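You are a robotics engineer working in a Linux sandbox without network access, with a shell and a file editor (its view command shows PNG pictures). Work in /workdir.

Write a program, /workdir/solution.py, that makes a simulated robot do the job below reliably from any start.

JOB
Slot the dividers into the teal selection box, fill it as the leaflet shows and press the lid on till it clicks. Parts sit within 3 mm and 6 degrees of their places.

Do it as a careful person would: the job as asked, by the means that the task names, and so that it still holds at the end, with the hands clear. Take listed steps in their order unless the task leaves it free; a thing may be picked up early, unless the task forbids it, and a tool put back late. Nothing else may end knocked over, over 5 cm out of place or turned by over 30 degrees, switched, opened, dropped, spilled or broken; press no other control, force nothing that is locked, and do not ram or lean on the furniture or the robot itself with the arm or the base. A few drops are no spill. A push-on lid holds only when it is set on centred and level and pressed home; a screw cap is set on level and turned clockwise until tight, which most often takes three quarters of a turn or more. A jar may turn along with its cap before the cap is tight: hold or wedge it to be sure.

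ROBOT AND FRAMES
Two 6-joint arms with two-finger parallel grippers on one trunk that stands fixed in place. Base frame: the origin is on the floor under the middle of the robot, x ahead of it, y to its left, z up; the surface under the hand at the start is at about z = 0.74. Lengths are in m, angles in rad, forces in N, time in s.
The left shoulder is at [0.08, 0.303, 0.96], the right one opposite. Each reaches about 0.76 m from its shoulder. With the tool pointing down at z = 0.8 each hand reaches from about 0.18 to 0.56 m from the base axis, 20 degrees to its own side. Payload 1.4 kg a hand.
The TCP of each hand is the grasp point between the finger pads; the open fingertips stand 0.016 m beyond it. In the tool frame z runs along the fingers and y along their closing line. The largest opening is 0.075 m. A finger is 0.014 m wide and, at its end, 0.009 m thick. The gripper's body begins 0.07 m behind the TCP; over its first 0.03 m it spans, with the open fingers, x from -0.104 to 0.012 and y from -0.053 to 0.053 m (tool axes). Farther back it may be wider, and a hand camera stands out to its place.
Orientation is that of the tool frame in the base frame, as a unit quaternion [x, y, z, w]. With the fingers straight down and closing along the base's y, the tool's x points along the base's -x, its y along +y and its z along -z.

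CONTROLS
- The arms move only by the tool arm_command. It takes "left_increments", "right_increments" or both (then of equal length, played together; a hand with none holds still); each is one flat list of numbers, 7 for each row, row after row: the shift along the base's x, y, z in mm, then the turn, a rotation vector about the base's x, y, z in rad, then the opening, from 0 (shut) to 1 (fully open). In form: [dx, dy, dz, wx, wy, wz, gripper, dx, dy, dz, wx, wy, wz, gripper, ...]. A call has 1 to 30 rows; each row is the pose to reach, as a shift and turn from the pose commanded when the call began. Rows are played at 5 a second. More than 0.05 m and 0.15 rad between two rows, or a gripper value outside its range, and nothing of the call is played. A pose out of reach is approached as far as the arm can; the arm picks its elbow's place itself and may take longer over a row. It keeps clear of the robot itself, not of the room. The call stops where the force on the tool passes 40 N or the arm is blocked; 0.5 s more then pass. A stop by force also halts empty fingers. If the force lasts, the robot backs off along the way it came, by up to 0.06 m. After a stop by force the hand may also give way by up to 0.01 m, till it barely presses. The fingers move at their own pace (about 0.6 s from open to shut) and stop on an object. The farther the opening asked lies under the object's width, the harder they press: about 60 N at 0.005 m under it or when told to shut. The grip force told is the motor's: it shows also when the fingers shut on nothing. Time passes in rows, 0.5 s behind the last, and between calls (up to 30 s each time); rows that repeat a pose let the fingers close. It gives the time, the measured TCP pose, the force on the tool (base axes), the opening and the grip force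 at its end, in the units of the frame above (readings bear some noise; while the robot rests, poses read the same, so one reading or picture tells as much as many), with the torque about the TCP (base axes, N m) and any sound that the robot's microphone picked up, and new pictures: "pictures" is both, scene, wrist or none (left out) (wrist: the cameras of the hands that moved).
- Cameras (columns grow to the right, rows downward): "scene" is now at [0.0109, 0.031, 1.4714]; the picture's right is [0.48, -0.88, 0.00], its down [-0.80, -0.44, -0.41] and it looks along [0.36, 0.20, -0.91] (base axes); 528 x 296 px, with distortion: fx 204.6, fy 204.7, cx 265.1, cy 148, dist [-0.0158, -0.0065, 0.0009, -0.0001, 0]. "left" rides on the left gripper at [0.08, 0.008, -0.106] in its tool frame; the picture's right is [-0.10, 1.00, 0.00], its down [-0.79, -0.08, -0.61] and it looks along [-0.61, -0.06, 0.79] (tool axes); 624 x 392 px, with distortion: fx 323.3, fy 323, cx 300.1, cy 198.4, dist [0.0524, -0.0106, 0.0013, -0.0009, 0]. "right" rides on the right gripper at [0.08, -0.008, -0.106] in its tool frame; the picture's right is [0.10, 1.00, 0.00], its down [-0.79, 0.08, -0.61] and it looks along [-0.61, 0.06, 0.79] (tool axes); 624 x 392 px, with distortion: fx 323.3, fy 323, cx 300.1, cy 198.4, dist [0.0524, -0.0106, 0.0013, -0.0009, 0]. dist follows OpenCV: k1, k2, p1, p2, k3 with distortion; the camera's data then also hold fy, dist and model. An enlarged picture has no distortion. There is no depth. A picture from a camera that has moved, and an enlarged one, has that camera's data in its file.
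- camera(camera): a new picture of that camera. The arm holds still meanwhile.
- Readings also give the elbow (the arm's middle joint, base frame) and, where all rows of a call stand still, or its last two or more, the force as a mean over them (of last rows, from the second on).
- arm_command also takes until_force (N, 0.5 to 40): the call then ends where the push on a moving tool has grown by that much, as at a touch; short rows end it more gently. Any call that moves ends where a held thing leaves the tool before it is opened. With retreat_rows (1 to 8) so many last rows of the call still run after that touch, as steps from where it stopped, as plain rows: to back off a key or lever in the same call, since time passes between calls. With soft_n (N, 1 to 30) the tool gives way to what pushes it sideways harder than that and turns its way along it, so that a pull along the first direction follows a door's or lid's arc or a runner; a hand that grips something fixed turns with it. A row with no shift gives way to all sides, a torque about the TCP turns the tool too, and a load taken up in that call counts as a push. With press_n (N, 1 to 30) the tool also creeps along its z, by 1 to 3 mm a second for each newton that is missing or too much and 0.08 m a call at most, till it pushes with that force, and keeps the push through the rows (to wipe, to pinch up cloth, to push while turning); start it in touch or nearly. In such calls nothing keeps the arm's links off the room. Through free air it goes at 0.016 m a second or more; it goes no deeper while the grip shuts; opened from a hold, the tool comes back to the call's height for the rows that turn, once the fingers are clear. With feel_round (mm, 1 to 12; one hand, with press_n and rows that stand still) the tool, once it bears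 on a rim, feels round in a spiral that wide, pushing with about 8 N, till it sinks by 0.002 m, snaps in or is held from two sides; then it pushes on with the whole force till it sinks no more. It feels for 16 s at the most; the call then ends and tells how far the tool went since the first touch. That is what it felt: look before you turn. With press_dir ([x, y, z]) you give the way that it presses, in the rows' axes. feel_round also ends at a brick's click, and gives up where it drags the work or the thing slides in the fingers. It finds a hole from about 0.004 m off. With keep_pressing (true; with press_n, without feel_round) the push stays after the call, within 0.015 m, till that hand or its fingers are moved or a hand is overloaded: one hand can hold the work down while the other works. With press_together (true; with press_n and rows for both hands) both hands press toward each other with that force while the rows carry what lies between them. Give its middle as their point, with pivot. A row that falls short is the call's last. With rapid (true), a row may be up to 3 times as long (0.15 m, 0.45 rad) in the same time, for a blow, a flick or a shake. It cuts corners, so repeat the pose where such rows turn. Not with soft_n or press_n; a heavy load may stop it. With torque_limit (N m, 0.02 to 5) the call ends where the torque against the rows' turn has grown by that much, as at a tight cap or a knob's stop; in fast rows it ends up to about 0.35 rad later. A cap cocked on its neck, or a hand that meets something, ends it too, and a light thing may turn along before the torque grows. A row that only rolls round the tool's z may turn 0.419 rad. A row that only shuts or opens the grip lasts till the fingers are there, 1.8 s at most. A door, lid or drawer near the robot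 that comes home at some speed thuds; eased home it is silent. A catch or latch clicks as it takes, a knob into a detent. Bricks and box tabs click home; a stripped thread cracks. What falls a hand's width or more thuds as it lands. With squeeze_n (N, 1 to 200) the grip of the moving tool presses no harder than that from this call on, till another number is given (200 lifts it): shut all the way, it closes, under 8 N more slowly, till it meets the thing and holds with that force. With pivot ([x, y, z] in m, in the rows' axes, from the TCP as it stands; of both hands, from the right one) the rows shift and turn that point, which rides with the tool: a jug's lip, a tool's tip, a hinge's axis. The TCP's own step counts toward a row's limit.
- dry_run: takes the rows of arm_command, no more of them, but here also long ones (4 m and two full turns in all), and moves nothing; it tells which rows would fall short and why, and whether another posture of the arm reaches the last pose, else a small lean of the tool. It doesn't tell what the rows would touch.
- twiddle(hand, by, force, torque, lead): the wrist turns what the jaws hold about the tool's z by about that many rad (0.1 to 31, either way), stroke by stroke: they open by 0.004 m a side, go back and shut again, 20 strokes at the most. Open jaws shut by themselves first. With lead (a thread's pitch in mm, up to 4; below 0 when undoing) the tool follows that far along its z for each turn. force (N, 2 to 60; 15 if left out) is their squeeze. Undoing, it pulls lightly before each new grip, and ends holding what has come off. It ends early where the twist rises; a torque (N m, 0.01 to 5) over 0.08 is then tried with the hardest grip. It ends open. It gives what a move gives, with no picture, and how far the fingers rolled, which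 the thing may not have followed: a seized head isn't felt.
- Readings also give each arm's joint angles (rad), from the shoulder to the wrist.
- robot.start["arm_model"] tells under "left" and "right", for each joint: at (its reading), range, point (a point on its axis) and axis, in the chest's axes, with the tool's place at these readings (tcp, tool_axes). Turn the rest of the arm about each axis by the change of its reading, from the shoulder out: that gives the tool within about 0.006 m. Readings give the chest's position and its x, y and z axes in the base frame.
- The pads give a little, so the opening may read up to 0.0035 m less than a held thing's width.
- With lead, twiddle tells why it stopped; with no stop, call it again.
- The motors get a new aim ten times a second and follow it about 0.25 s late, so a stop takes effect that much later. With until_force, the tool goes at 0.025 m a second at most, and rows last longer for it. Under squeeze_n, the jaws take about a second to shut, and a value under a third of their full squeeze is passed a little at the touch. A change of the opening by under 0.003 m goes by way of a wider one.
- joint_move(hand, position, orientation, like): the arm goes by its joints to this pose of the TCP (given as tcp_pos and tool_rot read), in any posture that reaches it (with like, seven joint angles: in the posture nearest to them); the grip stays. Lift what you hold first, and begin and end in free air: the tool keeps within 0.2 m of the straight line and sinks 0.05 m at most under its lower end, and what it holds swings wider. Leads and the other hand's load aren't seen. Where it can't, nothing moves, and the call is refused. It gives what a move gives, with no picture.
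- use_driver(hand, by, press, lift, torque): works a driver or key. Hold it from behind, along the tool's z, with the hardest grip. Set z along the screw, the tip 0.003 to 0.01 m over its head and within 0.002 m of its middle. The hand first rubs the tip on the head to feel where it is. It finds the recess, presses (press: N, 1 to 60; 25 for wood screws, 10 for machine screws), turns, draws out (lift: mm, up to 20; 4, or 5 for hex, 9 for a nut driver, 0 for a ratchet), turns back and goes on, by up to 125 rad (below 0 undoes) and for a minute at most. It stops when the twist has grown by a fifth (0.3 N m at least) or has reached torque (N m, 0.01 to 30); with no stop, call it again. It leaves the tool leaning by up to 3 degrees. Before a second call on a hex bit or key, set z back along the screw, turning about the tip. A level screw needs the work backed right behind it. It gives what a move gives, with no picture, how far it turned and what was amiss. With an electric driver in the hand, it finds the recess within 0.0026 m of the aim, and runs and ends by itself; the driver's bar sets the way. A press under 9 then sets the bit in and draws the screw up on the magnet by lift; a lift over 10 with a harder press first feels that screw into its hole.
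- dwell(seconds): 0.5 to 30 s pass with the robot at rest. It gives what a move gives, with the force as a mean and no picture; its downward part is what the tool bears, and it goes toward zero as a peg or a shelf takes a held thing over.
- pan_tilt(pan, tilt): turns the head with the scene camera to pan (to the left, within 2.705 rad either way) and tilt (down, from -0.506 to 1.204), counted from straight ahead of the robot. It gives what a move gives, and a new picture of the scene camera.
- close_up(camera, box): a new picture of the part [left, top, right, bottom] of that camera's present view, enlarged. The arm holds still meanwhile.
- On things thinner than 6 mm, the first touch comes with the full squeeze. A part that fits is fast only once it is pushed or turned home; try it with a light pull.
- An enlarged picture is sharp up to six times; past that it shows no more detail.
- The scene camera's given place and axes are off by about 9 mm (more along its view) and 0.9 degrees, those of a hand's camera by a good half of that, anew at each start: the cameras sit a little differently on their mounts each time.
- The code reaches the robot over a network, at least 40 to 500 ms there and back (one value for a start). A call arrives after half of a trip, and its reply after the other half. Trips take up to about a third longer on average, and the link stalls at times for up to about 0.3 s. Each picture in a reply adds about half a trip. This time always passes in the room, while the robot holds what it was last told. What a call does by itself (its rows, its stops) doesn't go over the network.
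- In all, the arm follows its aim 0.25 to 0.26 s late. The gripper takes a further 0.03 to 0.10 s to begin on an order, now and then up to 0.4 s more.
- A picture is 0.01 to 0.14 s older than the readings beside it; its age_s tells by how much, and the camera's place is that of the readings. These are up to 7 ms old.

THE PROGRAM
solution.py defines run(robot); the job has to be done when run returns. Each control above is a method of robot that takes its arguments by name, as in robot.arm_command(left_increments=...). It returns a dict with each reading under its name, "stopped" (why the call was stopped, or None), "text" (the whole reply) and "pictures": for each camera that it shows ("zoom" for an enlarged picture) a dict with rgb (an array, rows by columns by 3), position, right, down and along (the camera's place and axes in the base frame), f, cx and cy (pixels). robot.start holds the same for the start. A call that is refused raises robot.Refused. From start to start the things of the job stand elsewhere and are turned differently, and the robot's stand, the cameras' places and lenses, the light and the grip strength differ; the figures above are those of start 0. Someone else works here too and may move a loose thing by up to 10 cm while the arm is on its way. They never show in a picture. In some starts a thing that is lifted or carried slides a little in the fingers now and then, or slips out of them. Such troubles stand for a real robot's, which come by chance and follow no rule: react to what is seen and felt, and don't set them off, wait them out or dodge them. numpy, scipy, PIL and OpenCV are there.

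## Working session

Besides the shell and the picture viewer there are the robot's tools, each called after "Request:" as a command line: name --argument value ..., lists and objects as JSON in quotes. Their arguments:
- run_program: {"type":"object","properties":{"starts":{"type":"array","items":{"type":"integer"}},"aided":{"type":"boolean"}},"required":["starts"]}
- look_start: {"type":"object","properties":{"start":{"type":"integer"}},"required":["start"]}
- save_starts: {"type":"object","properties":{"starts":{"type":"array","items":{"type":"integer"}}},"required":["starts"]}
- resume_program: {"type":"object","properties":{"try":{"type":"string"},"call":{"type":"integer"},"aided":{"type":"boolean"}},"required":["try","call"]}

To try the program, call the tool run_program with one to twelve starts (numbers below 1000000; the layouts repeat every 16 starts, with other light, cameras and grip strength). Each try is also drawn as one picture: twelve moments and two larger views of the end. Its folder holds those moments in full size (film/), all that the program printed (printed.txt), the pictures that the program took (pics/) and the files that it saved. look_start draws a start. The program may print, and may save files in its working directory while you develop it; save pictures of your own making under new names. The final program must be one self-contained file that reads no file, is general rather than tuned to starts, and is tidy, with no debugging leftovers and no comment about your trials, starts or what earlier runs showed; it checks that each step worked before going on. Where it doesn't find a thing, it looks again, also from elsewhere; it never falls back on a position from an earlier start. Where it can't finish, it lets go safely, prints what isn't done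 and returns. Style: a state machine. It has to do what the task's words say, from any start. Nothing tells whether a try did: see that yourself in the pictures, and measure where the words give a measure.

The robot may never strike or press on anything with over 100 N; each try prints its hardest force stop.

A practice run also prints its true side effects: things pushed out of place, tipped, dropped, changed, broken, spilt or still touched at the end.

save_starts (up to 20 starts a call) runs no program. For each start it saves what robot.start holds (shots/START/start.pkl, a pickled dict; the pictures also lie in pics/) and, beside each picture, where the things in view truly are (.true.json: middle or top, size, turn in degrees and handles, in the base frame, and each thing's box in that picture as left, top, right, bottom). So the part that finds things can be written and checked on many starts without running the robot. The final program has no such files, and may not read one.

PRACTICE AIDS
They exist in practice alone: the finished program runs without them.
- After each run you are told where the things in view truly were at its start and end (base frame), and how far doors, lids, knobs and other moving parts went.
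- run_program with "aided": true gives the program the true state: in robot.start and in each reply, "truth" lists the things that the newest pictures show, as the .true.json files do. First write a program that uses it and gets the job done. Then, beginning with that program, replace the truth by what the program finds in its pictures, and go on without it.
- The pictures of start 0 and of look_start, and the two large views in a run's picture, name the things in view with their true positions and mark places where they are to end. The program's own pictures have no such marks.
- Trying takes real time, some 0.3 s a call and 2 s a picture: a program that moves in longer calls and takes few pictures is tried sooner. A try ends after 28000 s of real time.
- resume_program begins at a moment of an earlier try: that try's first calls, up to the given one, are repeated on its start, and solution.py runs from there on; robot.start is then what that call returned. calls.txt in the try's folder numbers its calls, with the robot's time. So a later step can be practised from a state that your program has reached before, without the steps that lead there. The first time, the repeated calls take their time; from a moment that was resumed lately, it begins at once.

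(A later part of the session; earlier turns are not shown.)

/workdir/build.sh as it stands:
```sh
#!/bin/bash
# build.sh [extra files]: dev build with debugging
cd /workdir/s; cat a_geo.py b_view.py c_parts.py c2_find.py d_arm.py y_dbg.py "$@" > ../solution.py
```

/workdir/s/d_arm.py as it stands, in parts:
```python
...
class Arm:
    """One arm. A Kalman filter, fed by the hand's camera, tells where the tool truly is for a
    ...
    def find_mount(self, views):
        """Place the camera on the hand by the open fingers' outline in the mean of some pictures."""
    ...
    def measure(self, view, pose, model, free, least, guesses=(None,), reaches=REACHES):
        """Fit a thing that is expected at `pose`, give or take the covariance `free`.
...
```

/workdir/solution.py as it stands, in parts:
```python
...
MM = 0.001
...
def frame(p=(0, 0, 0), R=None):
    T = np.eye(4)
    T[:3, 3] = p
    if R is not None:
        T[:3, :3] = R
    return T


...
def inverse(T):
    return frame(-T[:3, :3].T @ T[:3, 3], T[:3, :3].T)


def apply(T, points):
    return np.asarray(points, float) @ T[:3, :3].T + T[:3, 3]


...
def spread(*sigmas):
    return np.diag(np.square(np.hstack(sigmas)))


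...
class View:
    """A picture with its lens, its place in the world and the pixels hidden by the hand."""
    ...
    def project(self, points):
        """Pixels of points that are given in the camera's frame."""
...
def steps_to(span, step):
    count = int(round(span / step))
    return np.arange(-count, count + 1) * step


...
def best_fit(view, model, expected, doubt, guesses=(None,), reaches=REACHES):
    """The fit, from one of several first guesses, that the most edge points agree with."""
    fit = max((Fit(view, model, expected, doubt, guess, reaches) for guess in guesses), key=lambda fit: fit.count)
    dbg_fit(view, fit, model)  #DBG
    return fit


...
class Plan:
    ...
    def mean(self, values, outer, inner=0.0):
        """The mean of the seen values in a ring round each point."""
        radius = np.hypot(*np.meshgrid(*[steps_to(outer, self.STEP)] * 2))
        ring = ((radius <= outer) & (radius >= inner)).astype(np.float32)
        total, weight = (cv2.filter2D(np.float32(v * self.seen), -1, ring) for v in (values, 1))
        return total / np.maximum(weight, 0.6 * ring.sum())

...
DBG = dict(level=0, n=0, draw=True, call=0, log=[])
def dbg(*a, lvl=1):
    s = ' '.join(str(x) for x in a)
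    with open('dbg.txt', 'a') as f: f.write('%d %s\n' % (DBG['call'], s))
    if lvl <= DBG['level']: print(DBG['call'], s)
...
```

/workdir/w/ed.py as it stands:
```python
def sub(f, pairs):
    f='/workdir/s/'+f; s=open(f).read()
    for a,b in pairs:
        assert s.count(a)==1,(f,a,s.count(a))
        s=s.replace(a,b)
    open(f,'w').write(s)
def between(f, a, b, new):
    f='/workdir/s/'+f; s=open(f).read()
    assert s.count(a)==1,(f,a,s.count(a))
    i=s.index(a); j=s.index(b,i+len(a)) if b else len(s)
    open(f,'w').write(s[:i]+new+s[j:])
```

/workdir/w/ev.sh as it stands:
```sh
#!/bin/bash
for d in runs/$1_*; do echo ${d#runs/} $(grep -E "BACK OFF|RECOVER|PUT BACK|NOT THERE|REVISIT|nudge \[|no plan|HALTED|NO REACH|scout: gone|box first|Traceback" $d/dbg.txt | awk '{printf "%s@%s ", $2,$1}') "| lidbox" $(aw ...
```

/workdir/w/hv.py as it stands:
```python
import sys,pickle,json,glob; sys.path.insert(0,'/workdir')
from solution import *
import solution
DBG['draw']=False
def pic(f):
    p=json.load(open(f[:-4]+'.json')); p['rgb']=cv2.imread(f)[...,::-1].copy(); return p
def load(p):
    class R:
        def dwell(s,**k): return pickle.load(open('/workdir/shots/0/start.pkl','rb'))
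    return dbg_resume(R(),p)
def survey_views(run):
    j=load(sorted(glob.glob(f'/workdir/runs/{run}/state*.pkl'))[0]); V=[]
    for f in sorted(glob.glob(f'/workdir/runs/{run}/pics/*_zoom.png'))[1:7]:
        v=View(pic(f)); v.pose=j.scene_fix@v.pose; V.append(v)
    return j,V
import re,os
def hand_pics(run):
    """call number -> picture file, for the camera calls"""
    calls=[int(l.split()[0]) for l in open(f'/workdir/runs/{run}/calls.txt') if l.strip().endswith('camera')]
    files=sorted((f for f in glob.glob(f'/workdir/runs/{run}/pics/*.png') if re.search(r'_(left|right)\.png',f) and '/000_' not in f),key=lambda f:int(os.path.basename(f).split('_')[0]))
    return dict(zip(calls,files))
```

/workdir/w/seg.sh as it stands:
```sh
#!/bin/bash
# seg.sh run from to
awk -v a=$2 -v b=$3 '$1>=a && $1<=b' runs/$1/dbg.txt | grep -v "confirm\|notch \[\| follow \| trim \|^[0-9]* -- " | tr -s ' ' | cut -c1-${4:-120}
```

```bash
cd /workdir; python3 - <<'E'
import sys; sys.path.insert(0,'/workdir/w')
from ed import *
between('d_arm.py','        shifts = np.stack(np.meshgrid(*[np.arange(-10','    def measure(','''        shifts = np.stack(np.meshgrid(*[steps_to(24 * MM, 1.5 * MM)] * 3), -1).reshape(-1, 3)
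        eye = inverse(self.mount)
        uv = mean.project(apply(eye, points + shifts[:, None]))
        votes = np.clip(map_coordinates(slope, [uv[..., 1], uv[..., 0]], order=0, mode="nearest") * side, -20, 60)
        guesses = [eye @ frame(shift) for shift in shifts[np.argsort(-votes.sum(1))[:5]]]
        fit = best_fit(mean, lambda _: edges, eye, spread([6 * MM] * 3, [0.008] * 3), guesses, (6, 4, 2.5, 2))
        dbg("mount", self.side, fit.shift * 1000, "share %.2f" % fit.share)  #DBG
        if fit.share > 0.7:
            self.mount = inverse(fit.T)
        return fit.share > 0.7

''')
E
./build.sh e_job.py; cat > w/mt.py <<'E'
import sys; sys.path.insert(0,'/workdir/w')
from hv import *
os.chdir('/tmp'); DBG['level']=0
import solution
S=pickle.load(open('/workdir/shots/0/start.pkl','rb'))
class R: start=S
out=[]
solution.dbg=lambda *a,**k: out.append(a)
for run in sorted(glob.glob('/workdir/runs/04[4-6]*')):
    hp=hand_pics(os.path.basename(run))
    for side in ('left','right'):
        fs=[f for c,f in hp.items() if c<=31 and side in f][:6]
        if not fs: continue
        a=Arm(R,side); t=time.time(); a.find_mount([View(pic(f)) for f in fs])
        if float(out[-1][3].split()[1])<0.95 or abs(out[-1][2][:3]).max()>10: print(os.path.basename(run),*out[-1],'%.1fs'%(time.time()-t))
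for f in sorted(glob.glob('/workdir/shots/*/start.pkl')):
    R.start=pickle.load(open(f,'rb'))
    for side in ('left','right'):
        a=Arm(R,side); a.find_mount([View(R.start['pictures'][side])])
        if float(out[-1][3].split()[1])<0.8 or abs(out[-1][2][:3]).max()>11: print(f.split('/')[-2],*out[-1])
print(len(out))
E
python3 w/mt.py
```

```text
044_start207 mount left [10.2  2.8 -7.8 10.3 -4.2 -9.8] share 1.00 0.5s
044_start208 mount left [ 3.1 -0.4  6.4  2.3 -3.  -0.1] share 0.82 0.7s
044_start208 mount right [  3.3  -1.9  -0.2   0.3 -13.6  -3.5] share 0.86 0.5s
044_start211 mount left [ 6.7 -1.8  4.1  4.2  0.2 -0.8] share 0.89 0.5s
045_start214 mount right [  5.3  -0.5 -14.1  11.1  -1.   -1.5] share 1.00 0.5s
045_start216 mount right [  5.9   1.1 -12.1  -0.6  -1.3   0.7] share 1.00 0.5s
046_start224 mount left [ 0.7 -0.7 10.   2.4 -5.5  2.5] share 0.98 0.5s
046_start226 mount left [11.  -1.3 -6.8 -1.6 -3.6  4.8] share 1.00 0.5s
226 mount left [12.3 -2.  -7.1 -1.5 -1.4  5. ] share 0.98
303 mount right [  7.5  -6.1 -17.    9.2  -3.5  -7.5] share 1.00
310 mount right [-12.   -2.5  11.3   0.   -1.3   2.9] share 0.93
313 mount right [  7.1  -0.4 -13.   -4.6  -4.7   3.9] share 0.99
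135
```

Request:
run_program --starts '[236,237,238,239,240,241,242,243,244,245,246,247]'

```text
start 236: the program ran to its end; ended at 859 s after 606 calls; force stops 0; side effects: none; picture: runs/049_start236/film.png
truly, at the start (base frame, m): 
truly, at the end (base frame, m): cream divider middle [0.313, -0.014, 0.761], turned -90.0 degrees; cream divider middle [0.366, -0.014, 0.761], turned -90.0 degrees; cream divider middle [0.339, 0.012, 0.761], turned 180.0 degrees; cream divider middle [0.339, -0.04, 0.761], turned 180.0 degrees; raspberry brownie middle [0.339, -0.015, 0.765], turned 90.0 degrees; toffee brownie middle [0.338, -0.066, 0.765], turned -90.0 degrees; toffee brownie middle [0.286, -0.015, 0.765], turned -90.0 degrees; toffee brownie middle [0.339, 0.039, 0.765], turned -90.0 degrees; toffee brownie middle [0.39, -0.015, 0.765], turned -90.0 degrees; pistachio blondie middle [0.286, -0.067, 0.765], turned -90.0 degrees; pistachio blondie middle [0.39, 0.038, 0.765], turned -90.0 degrees; pistachio blondie middle [0.391, -0.067, 0.765], turned -90.0 degrees; pistachio blondie middle [0.287, 0.038, 0.765], turned 180.0 degrees; clear lid middle [0.339, -0.014, 0.793], turned -90.0 degrees; pink tip cover middle [0.296, 0.51, 0.761], turned -90.0 degrees; orange tip cover middle [0.359, 0.51, 0.761], turned -90.0 degrees
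The box is filled and its lid is on.

start 237: the program ran to its end; ended at 816 s after 549 calls; force stops 0; side effects: none; picture: runs/049_start237/film.png
truly, at the start (base frame, m): 
truly, at the end (base frame, m): cream divider middle [0.363, -0.115, 0.761], turned -90.0 degrees; cream divider middle [0.416, -0.115, 0.761], turned -90.0 degrees; cream divider middle [0.389, -0.141, 0.761], turned 0.0 degrees; cream divider middle [0.39, -0.089, 0.761], turned 0.0 degrees; raspberry brownie middle [0.389, -0.116, 0.765], turned 0.0 degrees; toffee brownie middle [0.336, -0.116, 0.765], turned 180.0 degrees; toffee brownie middle [0.442, -0.115, 0.765], turned -90.0 degrees; toffee brownie middle [0.39, -0.062, 0.765], turned 0.0 degrees; toffee brownie middle [0.389, -0.168, 0.765], turned -90.0 degrees; pistachio blondie middle [0.441, -0.168, 0.765], turned 180.0 degrees; pistachio blondie middle [0.338, -0.063, 0.765], turned -90.0 degrees; pistachio blondie middle [0.337, -0.166, 0.765], turned -90.0 degrees; pistachio blondie middle [0.441, -0.063, 0.765], turned -90.0 degrees; clear lid middle [0.39, -0.115, 0.793], turned -90.0 degrees; pink tip cover middle [0.346, 0.41, 0.761], turned -90.0 degrees; white screw ring middle [0.346, 0.47, 0.753], turned -90.0 degrees
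The box is filled and its lid is on.

start 238: the program ran to its end; ended at 1157 s after 787 calls; force stops 0; side effects: none; picture: runs/049_start238/film.png
truly, at the start (base frame, m): 
truly, at the end (base frame, m): cream divider middle [0.363, -0.114, 0.761], turned -90.0 degrees; cream divider middle [0.416, -0.114, 0.761], turned -90.0 degrees; cream divider middle [0.39, -0.088, 0.761], turned 180.0 degrees; cream divider middle [0.389, -0.14, 0.761], turned 180.0 degrees; raspberry brownie middle [0.389, -0.116, 0.765], turned -91.0 degrees; toffee brownie middle [0.391, -0.061, 0.765], turned 180.0 degrees; toffee brownie middle [0.388, -0.169, 0.765], turned -90.0 degrees; toffee brownie middle [0.336, -0.115, 0.765], turned 180.0 degrees; toffee brownie middle [0.442, -0.116, 0.765], turned 180.0 degrees; pistachio blondie middle [0.442, -0.167, 0.765], turned -90.0 degrees; pistachio blondie middle [0.338, -0.062, 0.765], turned -90.0 degrees; pistachio blondie middle [0.338, -0.166, 0.765], turned -90.0 degrees; pistachio blondie middle [0.442, -0.062, 0.765], turned -90.0 degrees; clear lid middle [0.39, -0.114, 0.793], turned 90.0 degrees; pink tip cover middle [0.346, 0.41, 0.761], turned -90.0 degrees; white screw ring middle [0.346, 0.47, 0.753], turned -90.0 degrees
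The box is filled and its lid is on.

start 239: the program ran to its end; ended at 791 s after 491 calls; force stops 0; side effects: none; picture: runs/049_start239/film.png
truly, at the start (base frame, m): 
truly, at the end (base frame, m): cream divider middle [0.417, 0.086, 0.761], turned -90.0 degrees; cream divider middle [0.364, 0.086, 0.761], turned -90.0 degrees; cream divider middle [0.39, 0.112, 0.761], turned 0.0 degrees; cream divider middle [0.391, 0.059, 0.761], turned 180.0 degrees; raspberry brownie middle [0.39, 0.085, 0.765], turned -90.0 degrees; toffee brownie middle [0.39, 0.033, 0.765], turned -90.0 degrees; toffee brownie middle [0.443, 0.085, 0.765], turned -90.0 degrees; toffee brownie middle [0.391, 0.137, 0.765], turned -90.0 degrees; toffee brownie middle [0.338, 0.086, 0.765], turned -90.0 degrees; pistachio blondie middle [0.338, 0.034, 0.765], turned -90.0 degrees; pistachio blondie middle [0.443, 0.138, 0.765], turned -90.0 degrees; pistachio blondie middle [0.442, 0.033, 0.765], turned -90.0 degrees; pistachio blondie middle [0.338, 0.137, 0.765], turned -90.0 degrees; clear lid middle [0.391, 0.086, 0.793], turned 180.0 degrees; pink tip cover middle [0.346, 0.61, 0.761], turned -90.0 degrees; orange tip cover middle [0.409, 0.61, 0.761], turned -90.0 degrees
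The box is filled and its lid is on.

start 240: the program ran to its end; ended at 577 s after 329 calls; force stops 0; side effects: none; picture: runs/049_start240/film.png
truly, at the start (base frame, m): 
truly, at the end (base frame, m): cream divider middle [0.265, 0.086, 0.761], turned -90.0 degrees; cream divider middle [0.317, 0.086, 0.761], turned -90.0 degrees; cream divider middle [0.305, -0.144, 0.767], turned -95.0 degrees; cream divider middle [0.342, -0.154, 0.759], turned -95.0 degrees; raspberry brownie middle [0.295, 0.283, 0.759], turned -38.0 degrees; toffee brownie middle [0.324, 0.431, 0.759], turned -112.0 degrees; toffee brownie middle [0.397, 0.408, 0.759], turned -107.0 degrees; toffee brownie middle [0.469, 0.385, 0.759], turned -110.0 degrees; toffee brownie middle [0.448, 0.317, 0.759], turned -105.0 degrees; pistachio blondie middle [0.297, 0.353, 0.759], turned -85.0 degrees; pistachio blondie middle [0.375, 0.34, 0.759], turned -107.0 degrees; pistachio blondie middle [0.354, 0.273, 0.759], turned -110.0 degrees; pistachio blondie middle [0.426, 0.25, 0.759], turned -105.0 degrees; clear lid middle [0.437, -0.188, 0.756], turned -6.0 degrees; orange tip cover middle [0.309, 0.61, 0.761], turned -90.0 degrees; pink tip cover middle [0.246, 0.61, 0.761], turned -90.0 degrees
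Not done: 2 x notch-down divider, 1 x raspberry brownie, 4 x toffee brownie, 4 x pistachio blondie, 1 x lid

start 241: the program ran to its end; ended at 762 s after 507 calls; force stops 0; side effects: none; picture: runs/049_start241/film.png
truly, at the start (base frame, m): cream divider middle [0.285, -0.28, 0.759], turned -89.0 degrees; cream divider middle [0.318, -0.279, 0.759], turned -89.0 degrees; cream divider middle [0.351, -0.279, 0.759], turned -89.0 degrees; cream divider middle [0.384, -0.278, 0.759], turned -89.0 degrees; raspberry brownie middle [0.369, 0.183, 0.759], turned -102.0 degrees; toffee brownie middle [0.407, 0.32, 0.759], turned -109.0 degrees; toffee brownie middle [0.474, 0.29, 0.759], turned -138.0 degrees; toffee brownie middle [0.553, 0.28, 0.759], turned -107.0 degrees; toffee brownie middle [0.535, 0.212, 0.759], turned -102.0 degrees; pistachio blondie middle [0.388, 0.252, 0.759], turned -109.0 degrees; pistachio blondie middle [0.461, 0.232, 0.759], turned -104.0 degrees; pistachio blondie middle [0.443, 0.163, 0.759], turned -107.0 degrees; pistachio blondie middle [0.516, 0.143, 0.759], turned -102.0 degrees; clear lid middle [0.52, -0.245, 0.756], turned -165.0 degrees; brownie tray middle [0.461, 0.232, 0.745], turned -105.0 degrees; teal selection box middle [0.39, -0.015, 0.765], turned -90.0 degrees
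truly, at the end (base frame, m): 
Not done: 1 x toffee brownie, 4 x pistachio blondie, 1 x lid

start 242: the program ran to its end; ended at 918 s after 575 calls; force stops 0; side effects: none; picture: runs/049_start242/film.png
truly, at the start (base frame, m): cream divider middle [0.233, -0.203, 0.759], turned -77.0 degrees; cream divider middle [0.266, -0.195, 0.759], turned -77.0 degrees; cream divider middle [0.298, -0.188, 0.759], turned -77.0 degrees; cream divider middle [0.33, -0.18, 0.759], turned -77.0 degrees; raspberry brownie middle [0.301, 0.283, 0.759], turned 165.0 degrees; toffee brownie middle [0.344, 0.434, 0.759], turned -114.0 degrees; toffee brownie middle [0.415, 0.408, 0.759], turned -109.0 degrees; toffee brownie middle [0.487, 0.381, 0.759], turned -112.0 degrees; toffee brownie middle [0.462, 0.315, 0.759], turned -107.0 degrees; pistachio blondie middle [0.307, 0.356, 0.759], turned -74.0 degrees; pistachio blondie middle [0.396, 0.353, 0.759], turned 171.0 degrees; pistachio blondie middle [0.366, 0.274, 0.759], turned -112.0 degrees; pistachio blondie middle [0.438, 0.248, 0.759], turned -107.0 degrees; clear lid middle [0.463, -0.215, 0.756], turned 5.0 degrees; teal selection box middle [0.34, 0.035, 0.765], turned -90.0 degrees; brownie tray middle [0.391, 0.341, 0.745], turned -110.0 degrees
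truly, at the end (base frame, m): cream divider middle [0.313, 0.035, 0.761], turned 90.0 degrees; cream divider middle [0.366, 0.036, 0.761], turned -90.0 degrees; cream divider middle [0.34, 0.009, 0.761], turned 0.0 degrees; cream divider middle [0.34, 0.062, 0.761], turned 0.0 degrees; raspberry brownie middle [0.34, 0.035, 0.765], turned -180.0 degrees; toffee brownie middle [0.287, 0.035, 0.765], turned -90.0 degrees; toffee brownie middle [0.339, 0.087, 0.765], turned 90.0 degrees; toffee brownie middle [0.393, 0.034, 0.765], turned -90.0 degrees; toffee brownie middle [0.339, -0.016, 0.765], turned -89.0 degrees; pistachio blondie middle [0.288, 0.088, 0.765], turned -89.0 degrees; pistachio blondie middle [0.393, 0.088, 0.765], turned -180.0 degrees; pistachio blondie middle [0.393, -0.017, 0.765], turned -89.0 degrees; pistachio blondie middle [0.287, -0.017, 0.765], turned -90.0 degrees; clear lid middle [0.34, 0.035, 0.793], turned 0.0 degrees; pink tip cover middle [0.296, 0.56, 0.761], turned -90.0 degrees; orange tip cover middle [0.359, 0.56, 0.761], turned -90.0 degrees
The box is filled and its lid is on.

start 243: the program ran to its end; ended at 806 s after 495 calls; force stops 0; side effects: none; picture: runs/049_start243/film.png
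truly, at the start (base frame, m): 
truly, at the end (base frame, m): cream divider middle [0.313, -0.016, 0.761], turned 90.0 degrees; cream divider middle [0.366, -0.016, 0.761], turned -90.0 degrees; cream divider middle [0.34, -0.042, 0.761], turned 0.0 degrees; cream divider middle [0.34, 0.011, 0.761], turned 0.0 degrees; raspberry brownie middle [0.341, -0.016, 0.765], turned 90.0 degrees; toffee brownie middle [0.339, -0.068, 0.765], turned -90.0 degrees; toffee brownie middle [0.339, 0.037, 0.765], turned 180.0 degrees; toffee brownie middle [0.391, -0.016, 0.765], turned -90.0 degrees; toffee brownie middle [0.287, -0.016, 0.765], turned 0.0 degrees; pistachio blondie middle [0.392, -0.067, 0.765], turned -90.0 degrees; pistachio blondie middle [0.288, -0.068, 0.765], turned -90.0 degrees; pistachio blondie middle [0.392, 0.037, 0.765], turned -180.0 degrees; pistachio blondie middle [0.287, 0.035, 0.765], turned 0.0 degrees; clear lid middle [0.339, -0.016, 0.793], turned -90.0 degrees; pink tip cover middle [0.296, 0.51, 0.761], turned -90.0 degrees; orange tip cover middle [0.359, 0.51, 0.761], turned -90.0 degrees
The box is filled and its lid is on.

start 244: the program ran to its end; ended at 1015 s after 590 calls; force stops 0; side effects: none; picture: runs/049_start244/film.png
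truly, at the start (base frame, m): cream divider middle [0.302, -0.12, 0.759], turned -96.0 degrees; cream divider middle [0.334, -0.124, 0.759], turned -96.0 degrees; cream divider middle [0.367, -0.127, 0.759], turned -96.0 degrees; cream divider middle [0.4, -0.13, 0.759], turned -96.0 degrees; raspberry brownie middle [0.385, 0.324, 0.759], turned 85.0 degrees; toffee brownie middle [0.34, 0.46, 0.759], turned 152.0 degrees; toffee brownie middle [0.421, 0.482, 0.759], turned -84.0 degrees; toffee brownie middle [0.507, 0.471, 0.759], turned -86.0 degrees; toffee brownie middle [0.515, 0.4, 0.759], turned -81.0 degrees; pistachio blondie middle [0.363, 0.385, 0.759], turned -88.0 degrees; pistachio blondie middle [0.442, 0.419, 0.759], turned -22.0 degrees; pistachio blondie middle [0.446, 0.322, 0.759], turned -86.0 degrees; pistachio blondie middle [0.522, 0.33, 0.759], turned -81.0 degrees; clear lid middle [0.551, -0.167, 0.756], turned -96.0 degrees; divider rack middle [0.351, -0.125, 0.748], turned -96.0 degrees; teal selection box middle [0.39, 0.085, 0.765], turned -90.0 degrees
truly, at the end (base frame, m): cream divider middle [0.416, 0.085, 0.761], turned -90.0 degrees; cream divider middle [0.363, 0.085, 0.761], turned -90.0 degrees; cream divider middle [0.389, 0.112, 0.761], turned 180.0 degrees; cream divider middle [0.389, 0.059, 0.761], turned 180.0 degrees; raspberry brownie middle [0.388, 0.086, 0.765], turned 90.0 degrees; toffee brownie middle [0.336, 0.086, 0.765], turned -180.0 degrees; toffee brownie middle [0.44, 0.084, 0.765], turned -90.0 degrees; toffee brownie middle [0.391, 0.137, 0.765], turned 180.0 degrees; toffee brownie middle [0.389, 0.034, 0.765], turned -90.0 degrees; pistachio blondie middle [0.336, 0.034, 0.765], turned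 -90.0 degrees; pistachio blondie middle [0.336, 0.136, 0.765], turned 0.0 degrees; pistachio blondie middle [0.442, 0.034, 0.765], turned -90.0 degrees; pistachio blondie middle [0.439, 0.138, 0.765], turned -90.0 degrees; clear lid middle [0.389, 0.085, 0.793], turned 0.0 degrees; pink tip cover middle [0.346, 0.61, 0.761], turned -90.0 degrees; brownie tray middle [0.439, 0.393, 0.745], turned -84.0 degrees
The box is filled and its lid is on.

start 245: the program ran to its end; ended at 731 s after 487 calls; force stops 0; side effects: none; picture: runs/049_start245/film.png
truly, at the start (base frame, m): cream divider middle [0.289, -0.148, 0.759], turned -91.0 degrees; cream divider middle [0.322, -0.149, 0.759], turned -91.0 degrees; cream divider middle [0.355, -0.149, 0.759], turned -91.0 degrees; cream divider middle [0.388, -0.15, 0.759], turned -91.0 degrees; raspberry brownie middle [0.339, 0.28, 0.759], turned -81.0 degrees; toffee brownie middle [0.324, 0.422, 0.759], turned -88.0 degrees; toffee brownie middle [0.399, 0.43, 0.759], turned -83.0 degrees; toffee brownie middle [0.475, 0.438, 0.759], turned -86.0 degrees; toffee brownie middle [0.482, 0.367, 0.759], turned -81.0 degrees; pistachio blondie middle [0.345, 0.351, 0.759], turned 169.0 degrees; pistachio blondie middle [0.407, 0.359, 0.759], turned -83.0 degrees; pistachio blondie middle [0.414, 0.288, 0.759], turned -86.0 degrees; pistachio blondie middle [0.49, 0.296, 0.759], turned -81.0 degrees; clear lid middle [0.537, -0.149, 0.756], turned -159.0 degrees; divider rack middle [0.338, -0.149, 0.748], turned -91.0 degrees; pink tip cover middle [0.346, 0.61, 0.761], turned -90.0 degrees
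truly, at the end (base frame, m): cream divider middle [0.416, 0.086, 0.761], turned -90.0 degrees; cream divider middle [0.363, 0.086, 0.761], turned -90.0 degrees; cream divider middle [0.389, 0.06, 0.761], turned -180.0 degrees; cream divider middle [0.389, 0.112, 0.761], turned 180.0 degrees; raspberry brownie middle [0.389, 0.086, 0.765], turned -90.0 degrees; toffee brownie middle [0.44, 0.085, 0.765], turned -90.0 degrees; toffee brownie middle [0.336, 0.086, 0.765], turned -90.0 degrees; toffee brownie middle [0.389, 0.137, 0.765], turned -90.0 degrees; toffee brownie middle [0.388, 0.034, 0.765], turned -90.0 degrees; pistachio blondie middle [0.336, 0.138, 0.765], turned 180.0 degrees; pistachio blondie middle [0.442, 0.137, 0.765], turned -90.0 degrees; pistachio blondie middle [0.44, 0.034, 0.765], turned -90.0 degrees; pistachio blondie middle [0.336, 0.035, 0.765], turned -90.0 degrees; clear lid middle [0.389, 0.086, 0.793], turned -90.0 degrees; pink tip cover middle [0.346, 0.61, 0.761], turned -90.0 degrees; brownie tray middle [0.407, 0.359, 0.745], turned -84.0 degrees
The box is filled and its lid is on.

start 246: the program ran to its end; ended at 908 s after 539 calls; force stops 0; side effects: none; picture: runs/049_start246/film.png
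truly, at the start (base frame, m): cream divider middle [0.309, -0.319, 0.759], turned -85.0 degrees; cream divider middle [0.341, -0.316, 0.759], turned -85.0 degrees; cream divider middle [0.374, -0.313, 0.759], turned -85.0 degrees; cream divider middle [0.407, -0.31, 0.759], turned -85.0 degrees; raspberry brownie middle [0.374, 0.093, 0.759], turned -65.0 degrees; toffee brownie middle [0.32, 0.225, 0.759], turned -72.0 degrees; toffee brownie middle [0.391, 0.254, 0.759], turned -67.0 degrees; toffee brownie middle [0.461, 0.282, 0.759], turned -70.0 degrees; toffee brownie middle [0.507, 0.221, 0.759], turned 102.0 degrees; pistachio blondie middle [0.347, 0.159, 0.759], turned -72.0 degrees; pistachio blondie middle [0.418, 0.188, 0.759], turned -67.0 degrees; pistachio blondie middle [0.444, 0.122, 0.759], turned -70.0 degrees; pistachio blondie middle [0.515, 0.151, 0.759], turned -65.0 degrees; clear lid middle [0.525, -0.36, 0.756], turned -90.0 degrees; pink tip cover middle [0.346, 0.41, 0.761], turned -90.0 degrees; white screw ring middle [0.346, 0.47, 0.753], turned -90.0 degrees
truly, at the end (base frame, m): cream divider middle [0.362, -0.116, 0.761], turned -90.0 degrees; cream divider middle [0.415, -0.116, 0.761], turned -90.0 degrees; cream divider middle [0.389, -0.142, 0.761], turned 0.0 degrees; cream divider middle [0.389, -0.089, 0.761], turned 0.0 degrees; raspberry brownie middle [0.39, -0.116, 0.765], turned -90.0 degrees; toffee brownie middle [0.338, -0.116, 0.765], turned -90.0 degrees; toffee brownie middle [0.442, -0.116, 0.765], turned -90.0 degrees; toffee brownie middle [0.389, -0.063, 0.765], turned -90.0 degrees; toffee brownie middle [0.389, -0.167, 0.765], turned 90.0 degrees; pistachio blondie middle [0.44, -0.167, 0.765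], turned -90.0 degrees; pistachio blondie middle [0.338, -0.063, 0.765], turned -90.0 degrees; pistachio blondie middle [0.337, -0.167, 0.765], turned -90.0 degrees; pistachio blondie middle [0.442, -0.063, 0.765], turned -90.0 degrees; clear lid middle [0.389, -0.115, 0.793], turned -90.0 degrees; pink tip cover middle [0.346, 0.41, 0.761], turned -90.0 degrees; white screw ring middle [0.346, 0.47, 0.753], turned -90.0 degrees
The box is filled and its lid is on.

start 247: the program ran to its end; ended at 767 s after 530 calls; force stops 0; side effects: none; picture: runs/049_start247/film.png
truly, at the start (base frame, m): 
truly, at the end (base frame, m): cream divider middle [0.313, -0.114, 0.761], turned -90.0 degrees; cream divider middle [0.366, -0.114, 0.761], turned -90.0 degrees; cream divider middle [0.339, -0.141, 0.761], turned -180.0 degrees; cream divider middle [0.339, -0.088, 0.761], turned -180.0 degrees; raspberry brownie middle [0.34, -0.114, 0.765], turned -90.0 degrees; toffee brownie middle [0.391, -0.114, 0.765], turned -90.0 degrees; toffee brownie middle [0.288, -0.114, 0.765], turned -90.0 degrees; toffee brownie middle [0.341, -0.167, 0.765], turned -180.0 degrees; toffee brownie middle [0.339, -0.062, 0.765], turned -90.0 degrees; pistachio blondie middle [0.287, -0.167, 0.765], turned -90.0 degrees; pistachio blondie middle [0.286, -0.062, 0.765], turned 180.0 degrees; pistachio blondie middle [0.392, -0.164, 0.765], turned -90.0 degrees; pistachio blondie middle [0.391, -0.061, 0.765], turned -90.0 degrees; clear lid middle [0.34, -0.114, 0.793], turned -90.0 degrees; pink tip cover middle [0.296, 0.41, 0.761], turned -90.0 degrees; orange tip cover middle [0.359, 0.41, 0.761], turned -90.0 degrees
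The box is filled and its lid is on.
```

```bash
cd /workdir; w/ev.sh 049 | cut -c1-330; w/seg.sh 049_start240 100 175 170
```

```text
049_start236 scout:@356 HALTED@442 RECOVER@442 RECOVER@535 RECOVER@542 RECOVER@549 PUT@552 | lidbox 0.62 0.69 0.78 0.86 0.84 0.86 0.99
049_start237 scout:@190 nudge@234 nudge@246 REVISIT@448 nudge@455 REVISIT@465 nudge@473 nudge@487 REVISIT@495 nudge@502 | lidbox 0.98 0.99 0.89 0.96
049_start238 nudge@216 nudge@228 nudge@276 nudge@286 nudge@299 nudge@314 nudge@366 nudge@377 nudge@389 nudge@433 nudge@445 nudge@453 nudge@489 nudge@500 nudge@511 REVISIT@653 nudge@662 nudge@672 nudge@684 nudge@696 REVISIT@706 nudge@715 nudge@726 nudge@736 nudge@749 | lidbox 1.00 1.00 0.99
049_start239 | lidbox 0.89 0.89 0.94 0.96
049_start240 BACK@104 RECOVER@183 NO@189 RECOVER@201 NO@207 RECOVER@221 NO@227 RECOVER@247 NO@253 RECOVER@278 NO@284 RECOVER@301 NO@307 | lidbox
049_start241 nudge@221 nudge@234 HALTED@251 RECOVER@251 HALTED@304 RECOVER@304 nudge@374 nudge@388 nudge@399 nudge@448 no@456 scout:@468 no@468 no@478 no@491 no@505 | lidbox
049_start242 nudge@270 nudge@313 nudge@324 nudge@366 nudge@413 BACK@425 | lidbox 1.00 1.00 1.00 1.00
049_start243 | lidbox 0.96 0.92 0.96 0.68 1.00
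049_start244 BACK@48 nudge@309 BACK@322 no@324 box@361 HALTED@381 RECOVER@381 nudge@496 nudge@510 | lidbox 0.87 0.80 0.79 0.98
049_start245 nudge@226 RECOVER@439 RECOVER@456 | lidbox 0.82 0.81 0.91 0.72 0.86 0.86 0.82 0.89 0.73
049_start246 REVISIT@476 REVISIT@482 nudge@489 nudge@500 | lidbox 0.99 0.97 0.99 0.99
049_start247 HALTED@173 RECOVER@173 nudge@276 RECOVER@497 | lidbox 0.75 1.00 1.00 1.00 0.97 0.90
100 clasp 15.1/37.2
101 clasp 15.1/37.4
102 clasp 15.1/37.9
103 clasp 15.1/37.4
104 clasp 15.1/37.7
104 grasp off [ 0.5 -0. 1.8 -0. 4.4 -0. ] width 15.1 37.7
104 BACK OFF
106 == 1 notch-up divider right [ 215.7 -155.5 769.5] yaw 86>90 pitch 0.0
109 found [('notch-d', [315, -163, 770]), ('notch-d', [282, -159, 770]), ('notch-u', [217, -155, 770])]
111 aim [ 0.6 0.2 -0. -0. -0.9 -2.8] share 0.97 s 0.2
111 miss [-3.4 2.4 0.3 7.3 9.5 -1.3]
113 last look [ 0.1 0.7 0.1 0. -0.2 -0.3] share 0.96
114 clasp 2.0/56.9
115 clasp 2.0/37.3
115 grasp off [ 0.5 0. -0.6 -0. -5.1 0. ] width 2.0 37.3
118 held [-0. 0.2 0. -8.1 0.1 -6.8] share 0.77 n 20 w 2.0
118 box right [-1.7 0.7 -0.1 -0.2 1.7 3. ] share 0.97 n 142 s 1.2
119 head box [-0.3 -0. 0.2 -0.1 0.1 2. ] share 0.99
119 side on [-1.7 -0.1 0.7 -3.8 4.2 0.2] share 0.98 n 51
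122 held [ 0. 0. 0. -1.2 0. 1.1] share 1.00 n 25 w 2.0
122 box right [-0.6 -0.6 0.1 -3.5 -1.4 2.9] share 0.86 n 119 s 1.3
122 align [ 1.8 -0.4 1.1 -0.3 -7.9 -0.2]
126 held [-0. 0. 0. -0.7 0. -0.2] share 1.00 n 25 w 2.0
126 box right [ 0.7 0.1 0.5 1. -2.8 -0.6] share 0.82 n 115 s 1.8
126 align [-0.3 1.3 1.8 8.9 -1.6 -0.5]
129 held [ 0. 0. 0. -0. -0. 0.5] share 1.00 n 25 w 2.0
129 box right [ 0.7 0. 0.5 0.2 -2.7 -0.6] share 0.84 n 118 s 1.6
129 align [ 0. 0.2 1.9 2.7 -1.4 0.5]
130 dipped [-0.3 0.6 0.4 3.1 4.3 2.2] [ 0.5 -0.4 3.1] torque 0.07
131 box right [-0.3 -0.2 -0.9 -1.1 0. 1. ] share 0.85 n 108 s 1.3
131 thread [-0.1 0.2 26.3 2.3 3.1 1.3]
133 box right [-1.1 0.1 0.1 -0.5 -0.2 2.1] share 0.90 n 89 s 1.2
133 lowered [-0.1 0.1 -0.6 3.3 1.2 0.2] [ 0.8 -0.7 6. ]
138 box right [ 1.3 -0.3 -0.9 -0.8 -0.3 -3.2] share 0.91 n 125 s 1.7
138 placed notch-u [-26. 0.] world [-0.3 0.9] 0.2 deg share 0.97
138 == 2 notch-down divider right [ 282.2 -159.5 770.2] yaw 86>180 pitch 0.0
140 found [('notch-d', [316, -163, 770]), ('notch-d', [283, -158, 770])]
142 aim [ 0.7 0.4 0.1 0. -1.2 1.4] share 0.94 s 0.3
142 miss [-1. 1.2 -2.5 7.5 7. -1.8]
145 last look [ 0.5 0.6 0.4 0. -1.5 4. ] share 0.96
146 clasp 1.9/56.3
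147 clasp 1.9/37.5
147 grasp off [ 0.8 -0. -1.1 0. -7.2 0. ] width 1.9 37.5
150 held [ 0. 0.1 0. 1.3 0. -3.7] share 0.54 n 14 w 1.9
150 box right [-0.6 -0. -0. -0.7 0.6 3.9] share 0.96 n 140 s 0.8
151 head box [-0.3 -0.2 -0.1 -1. 0.1 2.3] share 0.97
151 side on [-0.9 -0. -0. -5.6 -3.3 -0. ] share 1.00 n 56
154 held [ 0. 0.1 0. -9.1 0.1 -3.1] share 0.88 n 23 w 1.9
154 box right [ 0.8 -0.6 1.3 -3. -2.5 0.5] share 0.86 n 117 s 1.6
154 align [ 1.5 -1.4 -1.7 -8.6 -4.8 -1. ]
161 held [-0. 0.1 0. -5.1 0. 0.4] share 0.88 n 23 w 1.9
161 box right [ 1.1 -1.9 -1.4 -4.3 -0.2 -2.6] share 0.84 n 113 s 3.7
161 align [ 1.6 -1. -3.2 -18.2 -7.8 4.1]
164 held [ 0. 0. 0. -3.1 0. 0.5] share 0.88 n 23 w 1.9
164 box right [-0.6 0.5 0. -0.3 0.4 2.2] share 0.89 n 125 s 1.0
164 align [-1.2 0.9 2.3 -7.4 10.5 -0.3]
169 held [ 0. 0. 0. -1. 0. 0.4] share 0.88 n 23 w 1.9
169 box right [ 0.4 -0.3 0.3 -1.1 -0.7 0.1] share 0.88 n 119 s 1.0
169 align [ 0.1 0. 1.8 -14.9 0.6 -0.2]
170 dipped [ 5. 6.7 1.5 18.4 -7.7 3.2] [-1.7 -8.8 6.3] torque -0.47
171 box right [-1.6 0.1 -1.8 -2.8 2.6 4.6] share 0.86 n 115 s 3.1
171 thread [ 3.3 7.1 28.2 15.8 -5.1 -0.8]
175 box right [ 0.7 -0.7 1.2 -1.2 -1. -1.3] share 0.87 n 113 s 2.6
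175 thread [ 4.9 -1.3 27.7 -24.2 -26. -0.7]
```

View /workdir/runs/049_start241/film.png

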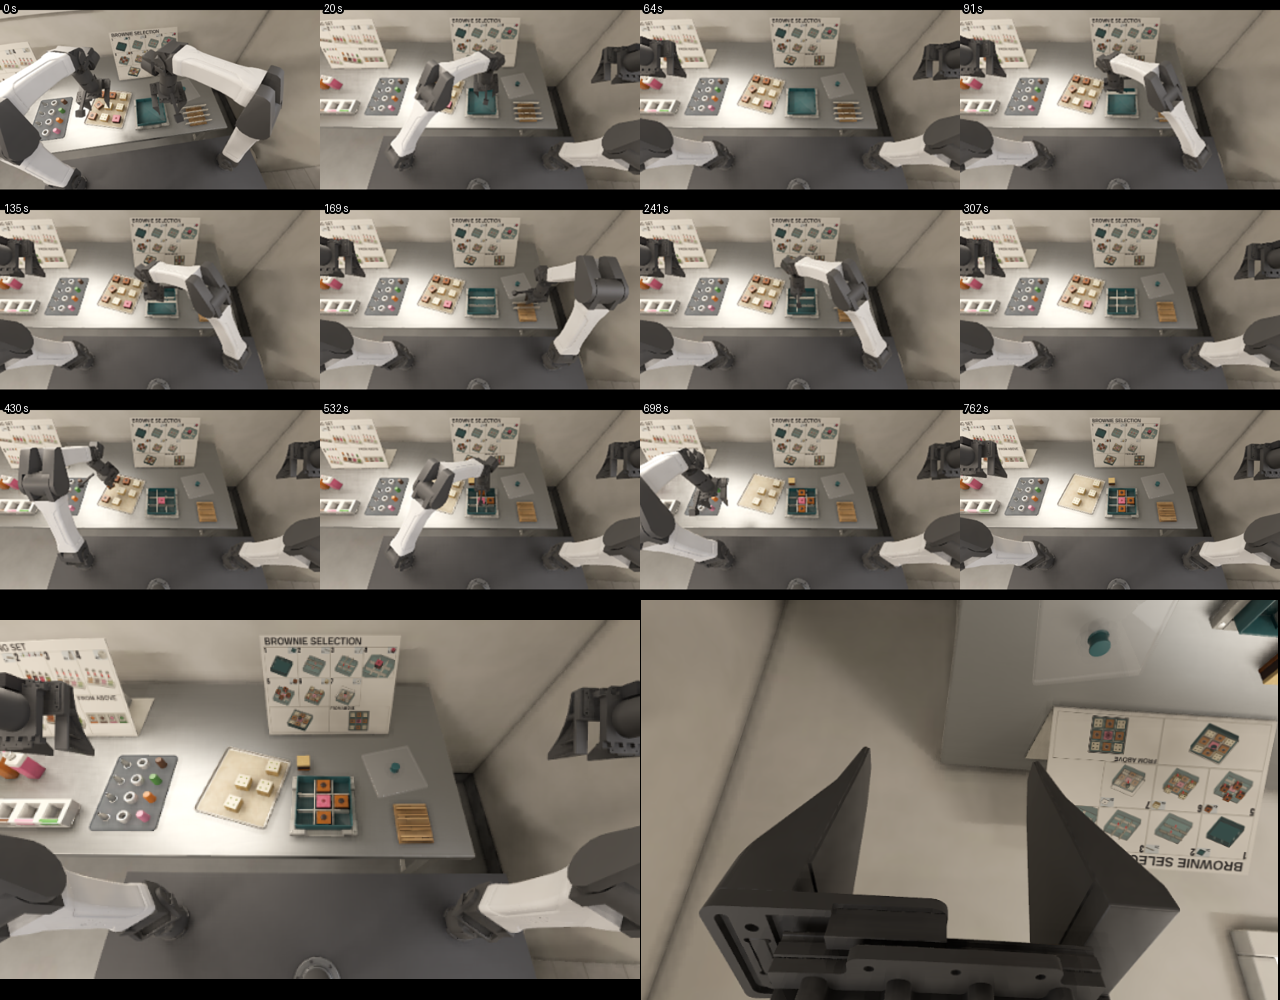

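```bash
cd /workdir; w/seg.sh 049_start241 240 251 140; w/seg.sh 049_start241 265 270 200;  w/seg.sh 049_start241 290 306 140; echo; w/seg.sh 049_start236 432 460 200; echo; w/seg.sh 049_start244 350 400 160;  echo; w/seg.sh 049_start247 165 190 160
```

```text
240 box left [ 0.6 0.3 -0.3 0.1 0.3 -0.6] share 0.89 n 116 s 1.2
240 placed raspber [0. 0.] world [-1.7 0.9] 0.0 deg share 0.88
240 == 5 toffee brownie left [462.3 300.4 773.6] yaw -48>-90 pitch 0.3
242 found [('toffee ', [461, 301, 773]), ('toffee ', [521, 222, 772]), ('pistach', [374, 262, 773]), ('toffee ', [540, 291, 773]), ('pistach
244 aim [ 1. -0.4 -0.4 0.6 -6.2 -4.7] share 1.00 s 0.6
244 miss [ 0. 1.2 -1.6 3.8 4.6 7.2]
246 last look [-0.9 0.5 -0.2 0.6 -0.5 1.5] share 0.87
247 clasp 39.7/1.4
248 clasp 36.9/0.9
249 clasp 36.9/1.3
249 grasp off [-0.3 0. 1.5 0. -0.2 0. ] width 36.9 1.3
250 seek held [ 0.1 -0.1 0.7 1.5 -5. -6.4] share 0.80 n 47 w 36.9
251 ! stopped in row 9 (left hand): the held thing left the tool; the commanded pose is now the measured one ['stopped in row 9 (left hand):
251 HALTED in grasp stopped in row 9 (left hand): the held thing left the tool; the commanded pose is now the measured one
251 RECOVER 31.6 [460.7 308.6 834.1]
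266 found [('toffee ', [395, 331, 774]), ('toffee ', [462, 300, 774]), ('toffee ', [523, 222, 774]), ('toffee ', [541, 290, 774]), ('pistach', [504, 153, 774]), ('pistach', [450, 242, 773]), ('pistach
266 square lid 14.4 deg, 775.8
266 found [('lid', [508, -236, 773])]
266 survey ['lid', 'toffee ', 'toffee ', 'toffee ', 'toffee ', 'pistach', 'pistach', 'pistach', 'pistach']
266 == 5 toffee brownie left [462.1 299.9 773.9] yaw -48>-90 pitch 0.3
268 found [('toffee ', [461, 301, 772]), ('toffee ', [521, 223, 771]), ('pistach', [448, 243, 773]), ('pistach', [374, 263, 773]), ('toffee ', [540, 291, 772]), ('pistach', [429, 177, 774])]
270 aim [ 0.3 -0.2 0.4 3. -5. -3.8] share 1.00 s 0.6
270 miss [-1.3 0.2 -1. -4. 10.4 5.6]
291 found [('toffee ', [523, 222, 772]), ('toffee ', [541, 291, 773]), ('pistach', [503, 154, 774])]
293 aim [ 0.3 0.5 0.5 5.1 -6.5 4.8] share 1.00 s 0.7
293 miss [ 0.1 0.3 0.5 -4.2 8.9 -1. ]
297 last look [ 0.7 1. 1. 0.1 -0.9 2.3] share 0.92
298 clasp 40.1/0.1
299 clasp 37.3/1.0
300 clasp 37.3/1.1
300 grasp off [-0.3 0. 1. 0. 4.4 0. ] width 37.3 1.1
301 seek held [ 0.2 -0. -0.2 0.9 -6.5 -4.8] share 0.86 n 51 w 37.3
303 held still share 0.85 of 0.86 w 37.3 f 1.5
304 ! stopped in row 12 (left hand): the held thing left the tool; the commanded pose is now the measured one ['stopped in row 12 (left hand
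304 HALTED in carry stopped in row 12 (left hand): the held thing left the tool; the commanded pose is now the measured one
304 RECOVER 30.099999999999998 [449.5 40.1 837.8]

436 last look [ 0.5 0.7 0.8 0.3 1.2 -1.8] share 0.96
437 clasp 38.9/4.5
438 clasp 38.5/4.3
438 grasp off [-0.3 -0. -0.5 -0. 4.8 -0. ] width 38.5 4.3
439 seek held [-0.2 -0.3 0.3 0.3 7.7 -0.5] share 0.95 n 69 w 38.5
441 held still share 0.08 of 0.95 w 29.1 f 0.0
441 seek held [ 12. 0. -1.4 3.3 -179.4 -17.8] share 0.45 n 32 w 29.1
442 ! stopped in row 1 (left hand): the held thing left the tool; the commanded pose is now the measured one ['stopped in row 1 (left hand): the held thing left the tool; the commanded pose is now the
442 HALTED in carry stopped in row 1 (left hand): the held thing left the tool; the commanded pose is now the measured one
442 RECOVER 10.3 [441.4 272.3 835.9]
457 found [('pistach', [533, 226, 773]), ('pistach', [439, 269, 773])]
457 square lid 24.2 deg, 501.8
457 found [('lid', [559, -318, 773])]
457 survey ['lid', 'pistach', 'pistach']
457 == 11 pistachio blondie left [439. 269.2 773.1] yaw -72>-89 pitch 0.0
459 found [('pistach', [439, 270, 774])]

351 held still share 0.95 of 0.95 w 35.0 f 2.7
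354 held still share 0.93 of 0.95 w 35.0 f 2.8
354 box left [-0.8 -0.2 0.9 -0.8 0.6 3. ] share 0.72 n 79 s 1.7
354 align [-1.3 -1.3 -2.7 -8. 7.2 -2.4]
356 box left [-0.5 -0.3 -1.1 -0.9 3. 4.3] share 0.84 n 62 s 1.9
356 held still share 0.96 of 0.95 w 35.0 f 2.5
356 lowered [-0.1 -1.7 0. -4.9 -1.1 -1.1] [ 1.1 -0.2 1.9]
361 box first [ 0.3 -0.1 0.1 0.2 0.2 3.6] share 0.42
361 box left [ 2. -0. 0.5 -2.4 -2.8 5.2] share 0.88 n 64 s 3.1
361 held still share 0.96 of 0.95 w 35.0 f 2.7
361 lowered [ 0.5 -1.1 0.2 -1. -7.6 -0.8] [ 1.7 -0.7 -0.7]
363 box left [ 0.9 0.8 0.1 -0.8 -1.7 2.4] share 0.85 n 64 s 2.1
363 held still share 0.93 of 0.95 w 35.0 f 2.5
363 lowered [ 0.5 -0.8 0.2 0.3 -3.7 -2.4] [-0.8 -0.5 -0.1]
365 box left [ 0.3 0.7 -0.1 -0.7 -0. 2.5] share 0.84 n 63 s 1.5
365 held still share 0.93 of 0.95 w 35.0 f 2.8
365 lowered [ 0.6 0.3 0.3 4.8 -1.6 -1.6] [ 0.8 -0.7 -0.7]
370 box left [-0.5 0. -0.3 0.7 1.1 2.1] share 0.86 n 101 s 0.7
370 placed toffee [ 0. 52.3] world [ 1.4 -0.8] 1.2 deg share 0.83
370 == 9 pistachio blondie left [441.5 323.6 774.3] yaw -86>-90 pitch 0.2
372 found [('pistach', [515, 331, 775]), ('pistach', [440, 323, 774])]
374 aim [ 1.9 0.3 -0. 0.7 1.7 -4.9] share 0.88 s 0.6
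374 miss [-1.9 0.4 1.2 1.7 -6.2 4.3]
376 last look [-1. -0.2 0.1 -0.1 -0.2 4.6] share 0.81
377 clasp 39.4/6.7
378 clasp 38.7/3.6
379 clasp 38.7/3.6
379 grasp off [-0.8 -0. -0.3 -0. 5.3 0. ] width 38.7 3.6
380 seek held [-0.9 -0.1 1.2 -1.4 0.1 6. ] share 0.85 n 60 w 38.7
381 ! stopped in row 9 (left hand): the held thing left the tool; the commanded pose is now the measured one ['stopped in row 9 (left hand): the held thing left
381 HALTED in grasp stopped in row 9 (left hand): the held thing left the tool; the commanded pose is now the measured one
381 RECOVER 23.099999999999998 [441.7 327.4 823.6]
396 found [('pistach', [518, 332, 773]), ('pistach', [437, 421, 774]), ('pistach', [358, 387, 774]), ('pistach', [443, 325, 774])]
396 square lid -6.2 deg, 481.7
396 found [('lid', [548, -167, 773])]
396 survey ['lid', 'pistach', 'pistach', 'pistach', 'pistach']
396 == 9 pistachio blondie left [442.5 325. 774. ] yaw -86>-90 pitch 0.2
398 found [('pistach', [514, 330, 774]), ('pistach', [439, 323, 774])]
400 aim [ 0.2 1.5 -0.3 -0.1 1.1 -9.3] share 0.87 s 0.6
400 miss [-0.7 -1. 0.4 1.7 -2.9 12.1]

169 last look [ 1.4 1. 0.9 -0. -0.9 0.8] share 1.00
170 clasp 37.7/0.9
171 clasp 37.7/0.8
171 grasp off [ 1. 0. 0.7 0. 4.5 -0. ] width 37.7 0.8
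172 seek held [ 0.3 -0.2 0.2 0.1 -2.8 -1.5] share 0.98 n 58 w 37.7
173 ! stopped in row 8 (left hand): the held thing left the tool; the commanded pose is now the measured one ['stopped in row 8 (left hand): the held thing left
173 HALTED in grasp stopped in row 8 (left hand): the held thing left the tool; the commanded pose is now the measured one
173 RECOVER 35.3 [332.1 118.4 819.5]
187 found [('raspber', [332, 112, 773]), ('toffee ', [383, 257, 774]), ('toffee ', [322, 248, 773]), ('toffee ', [485, 209, 773]), ('toffee ', [494, 275, 773]),
187 square lid -13.9 deg, 540.8
187 found [('lid', [474, -392, 773])]
187 survey ['lid', 'raspber', 'toffee ', 'toffee ', 'toffee ', 'toffee ', 'pistach', 'pistach', 'pistach', 'pistach']
187 == 4 raspberry brownie left [332.4 111.7 772.7] yaw -72>-90 pitch 0.3
189 found [('raspber', [330, 113, 772]), ('pistach', [424, 125, 772])]
```

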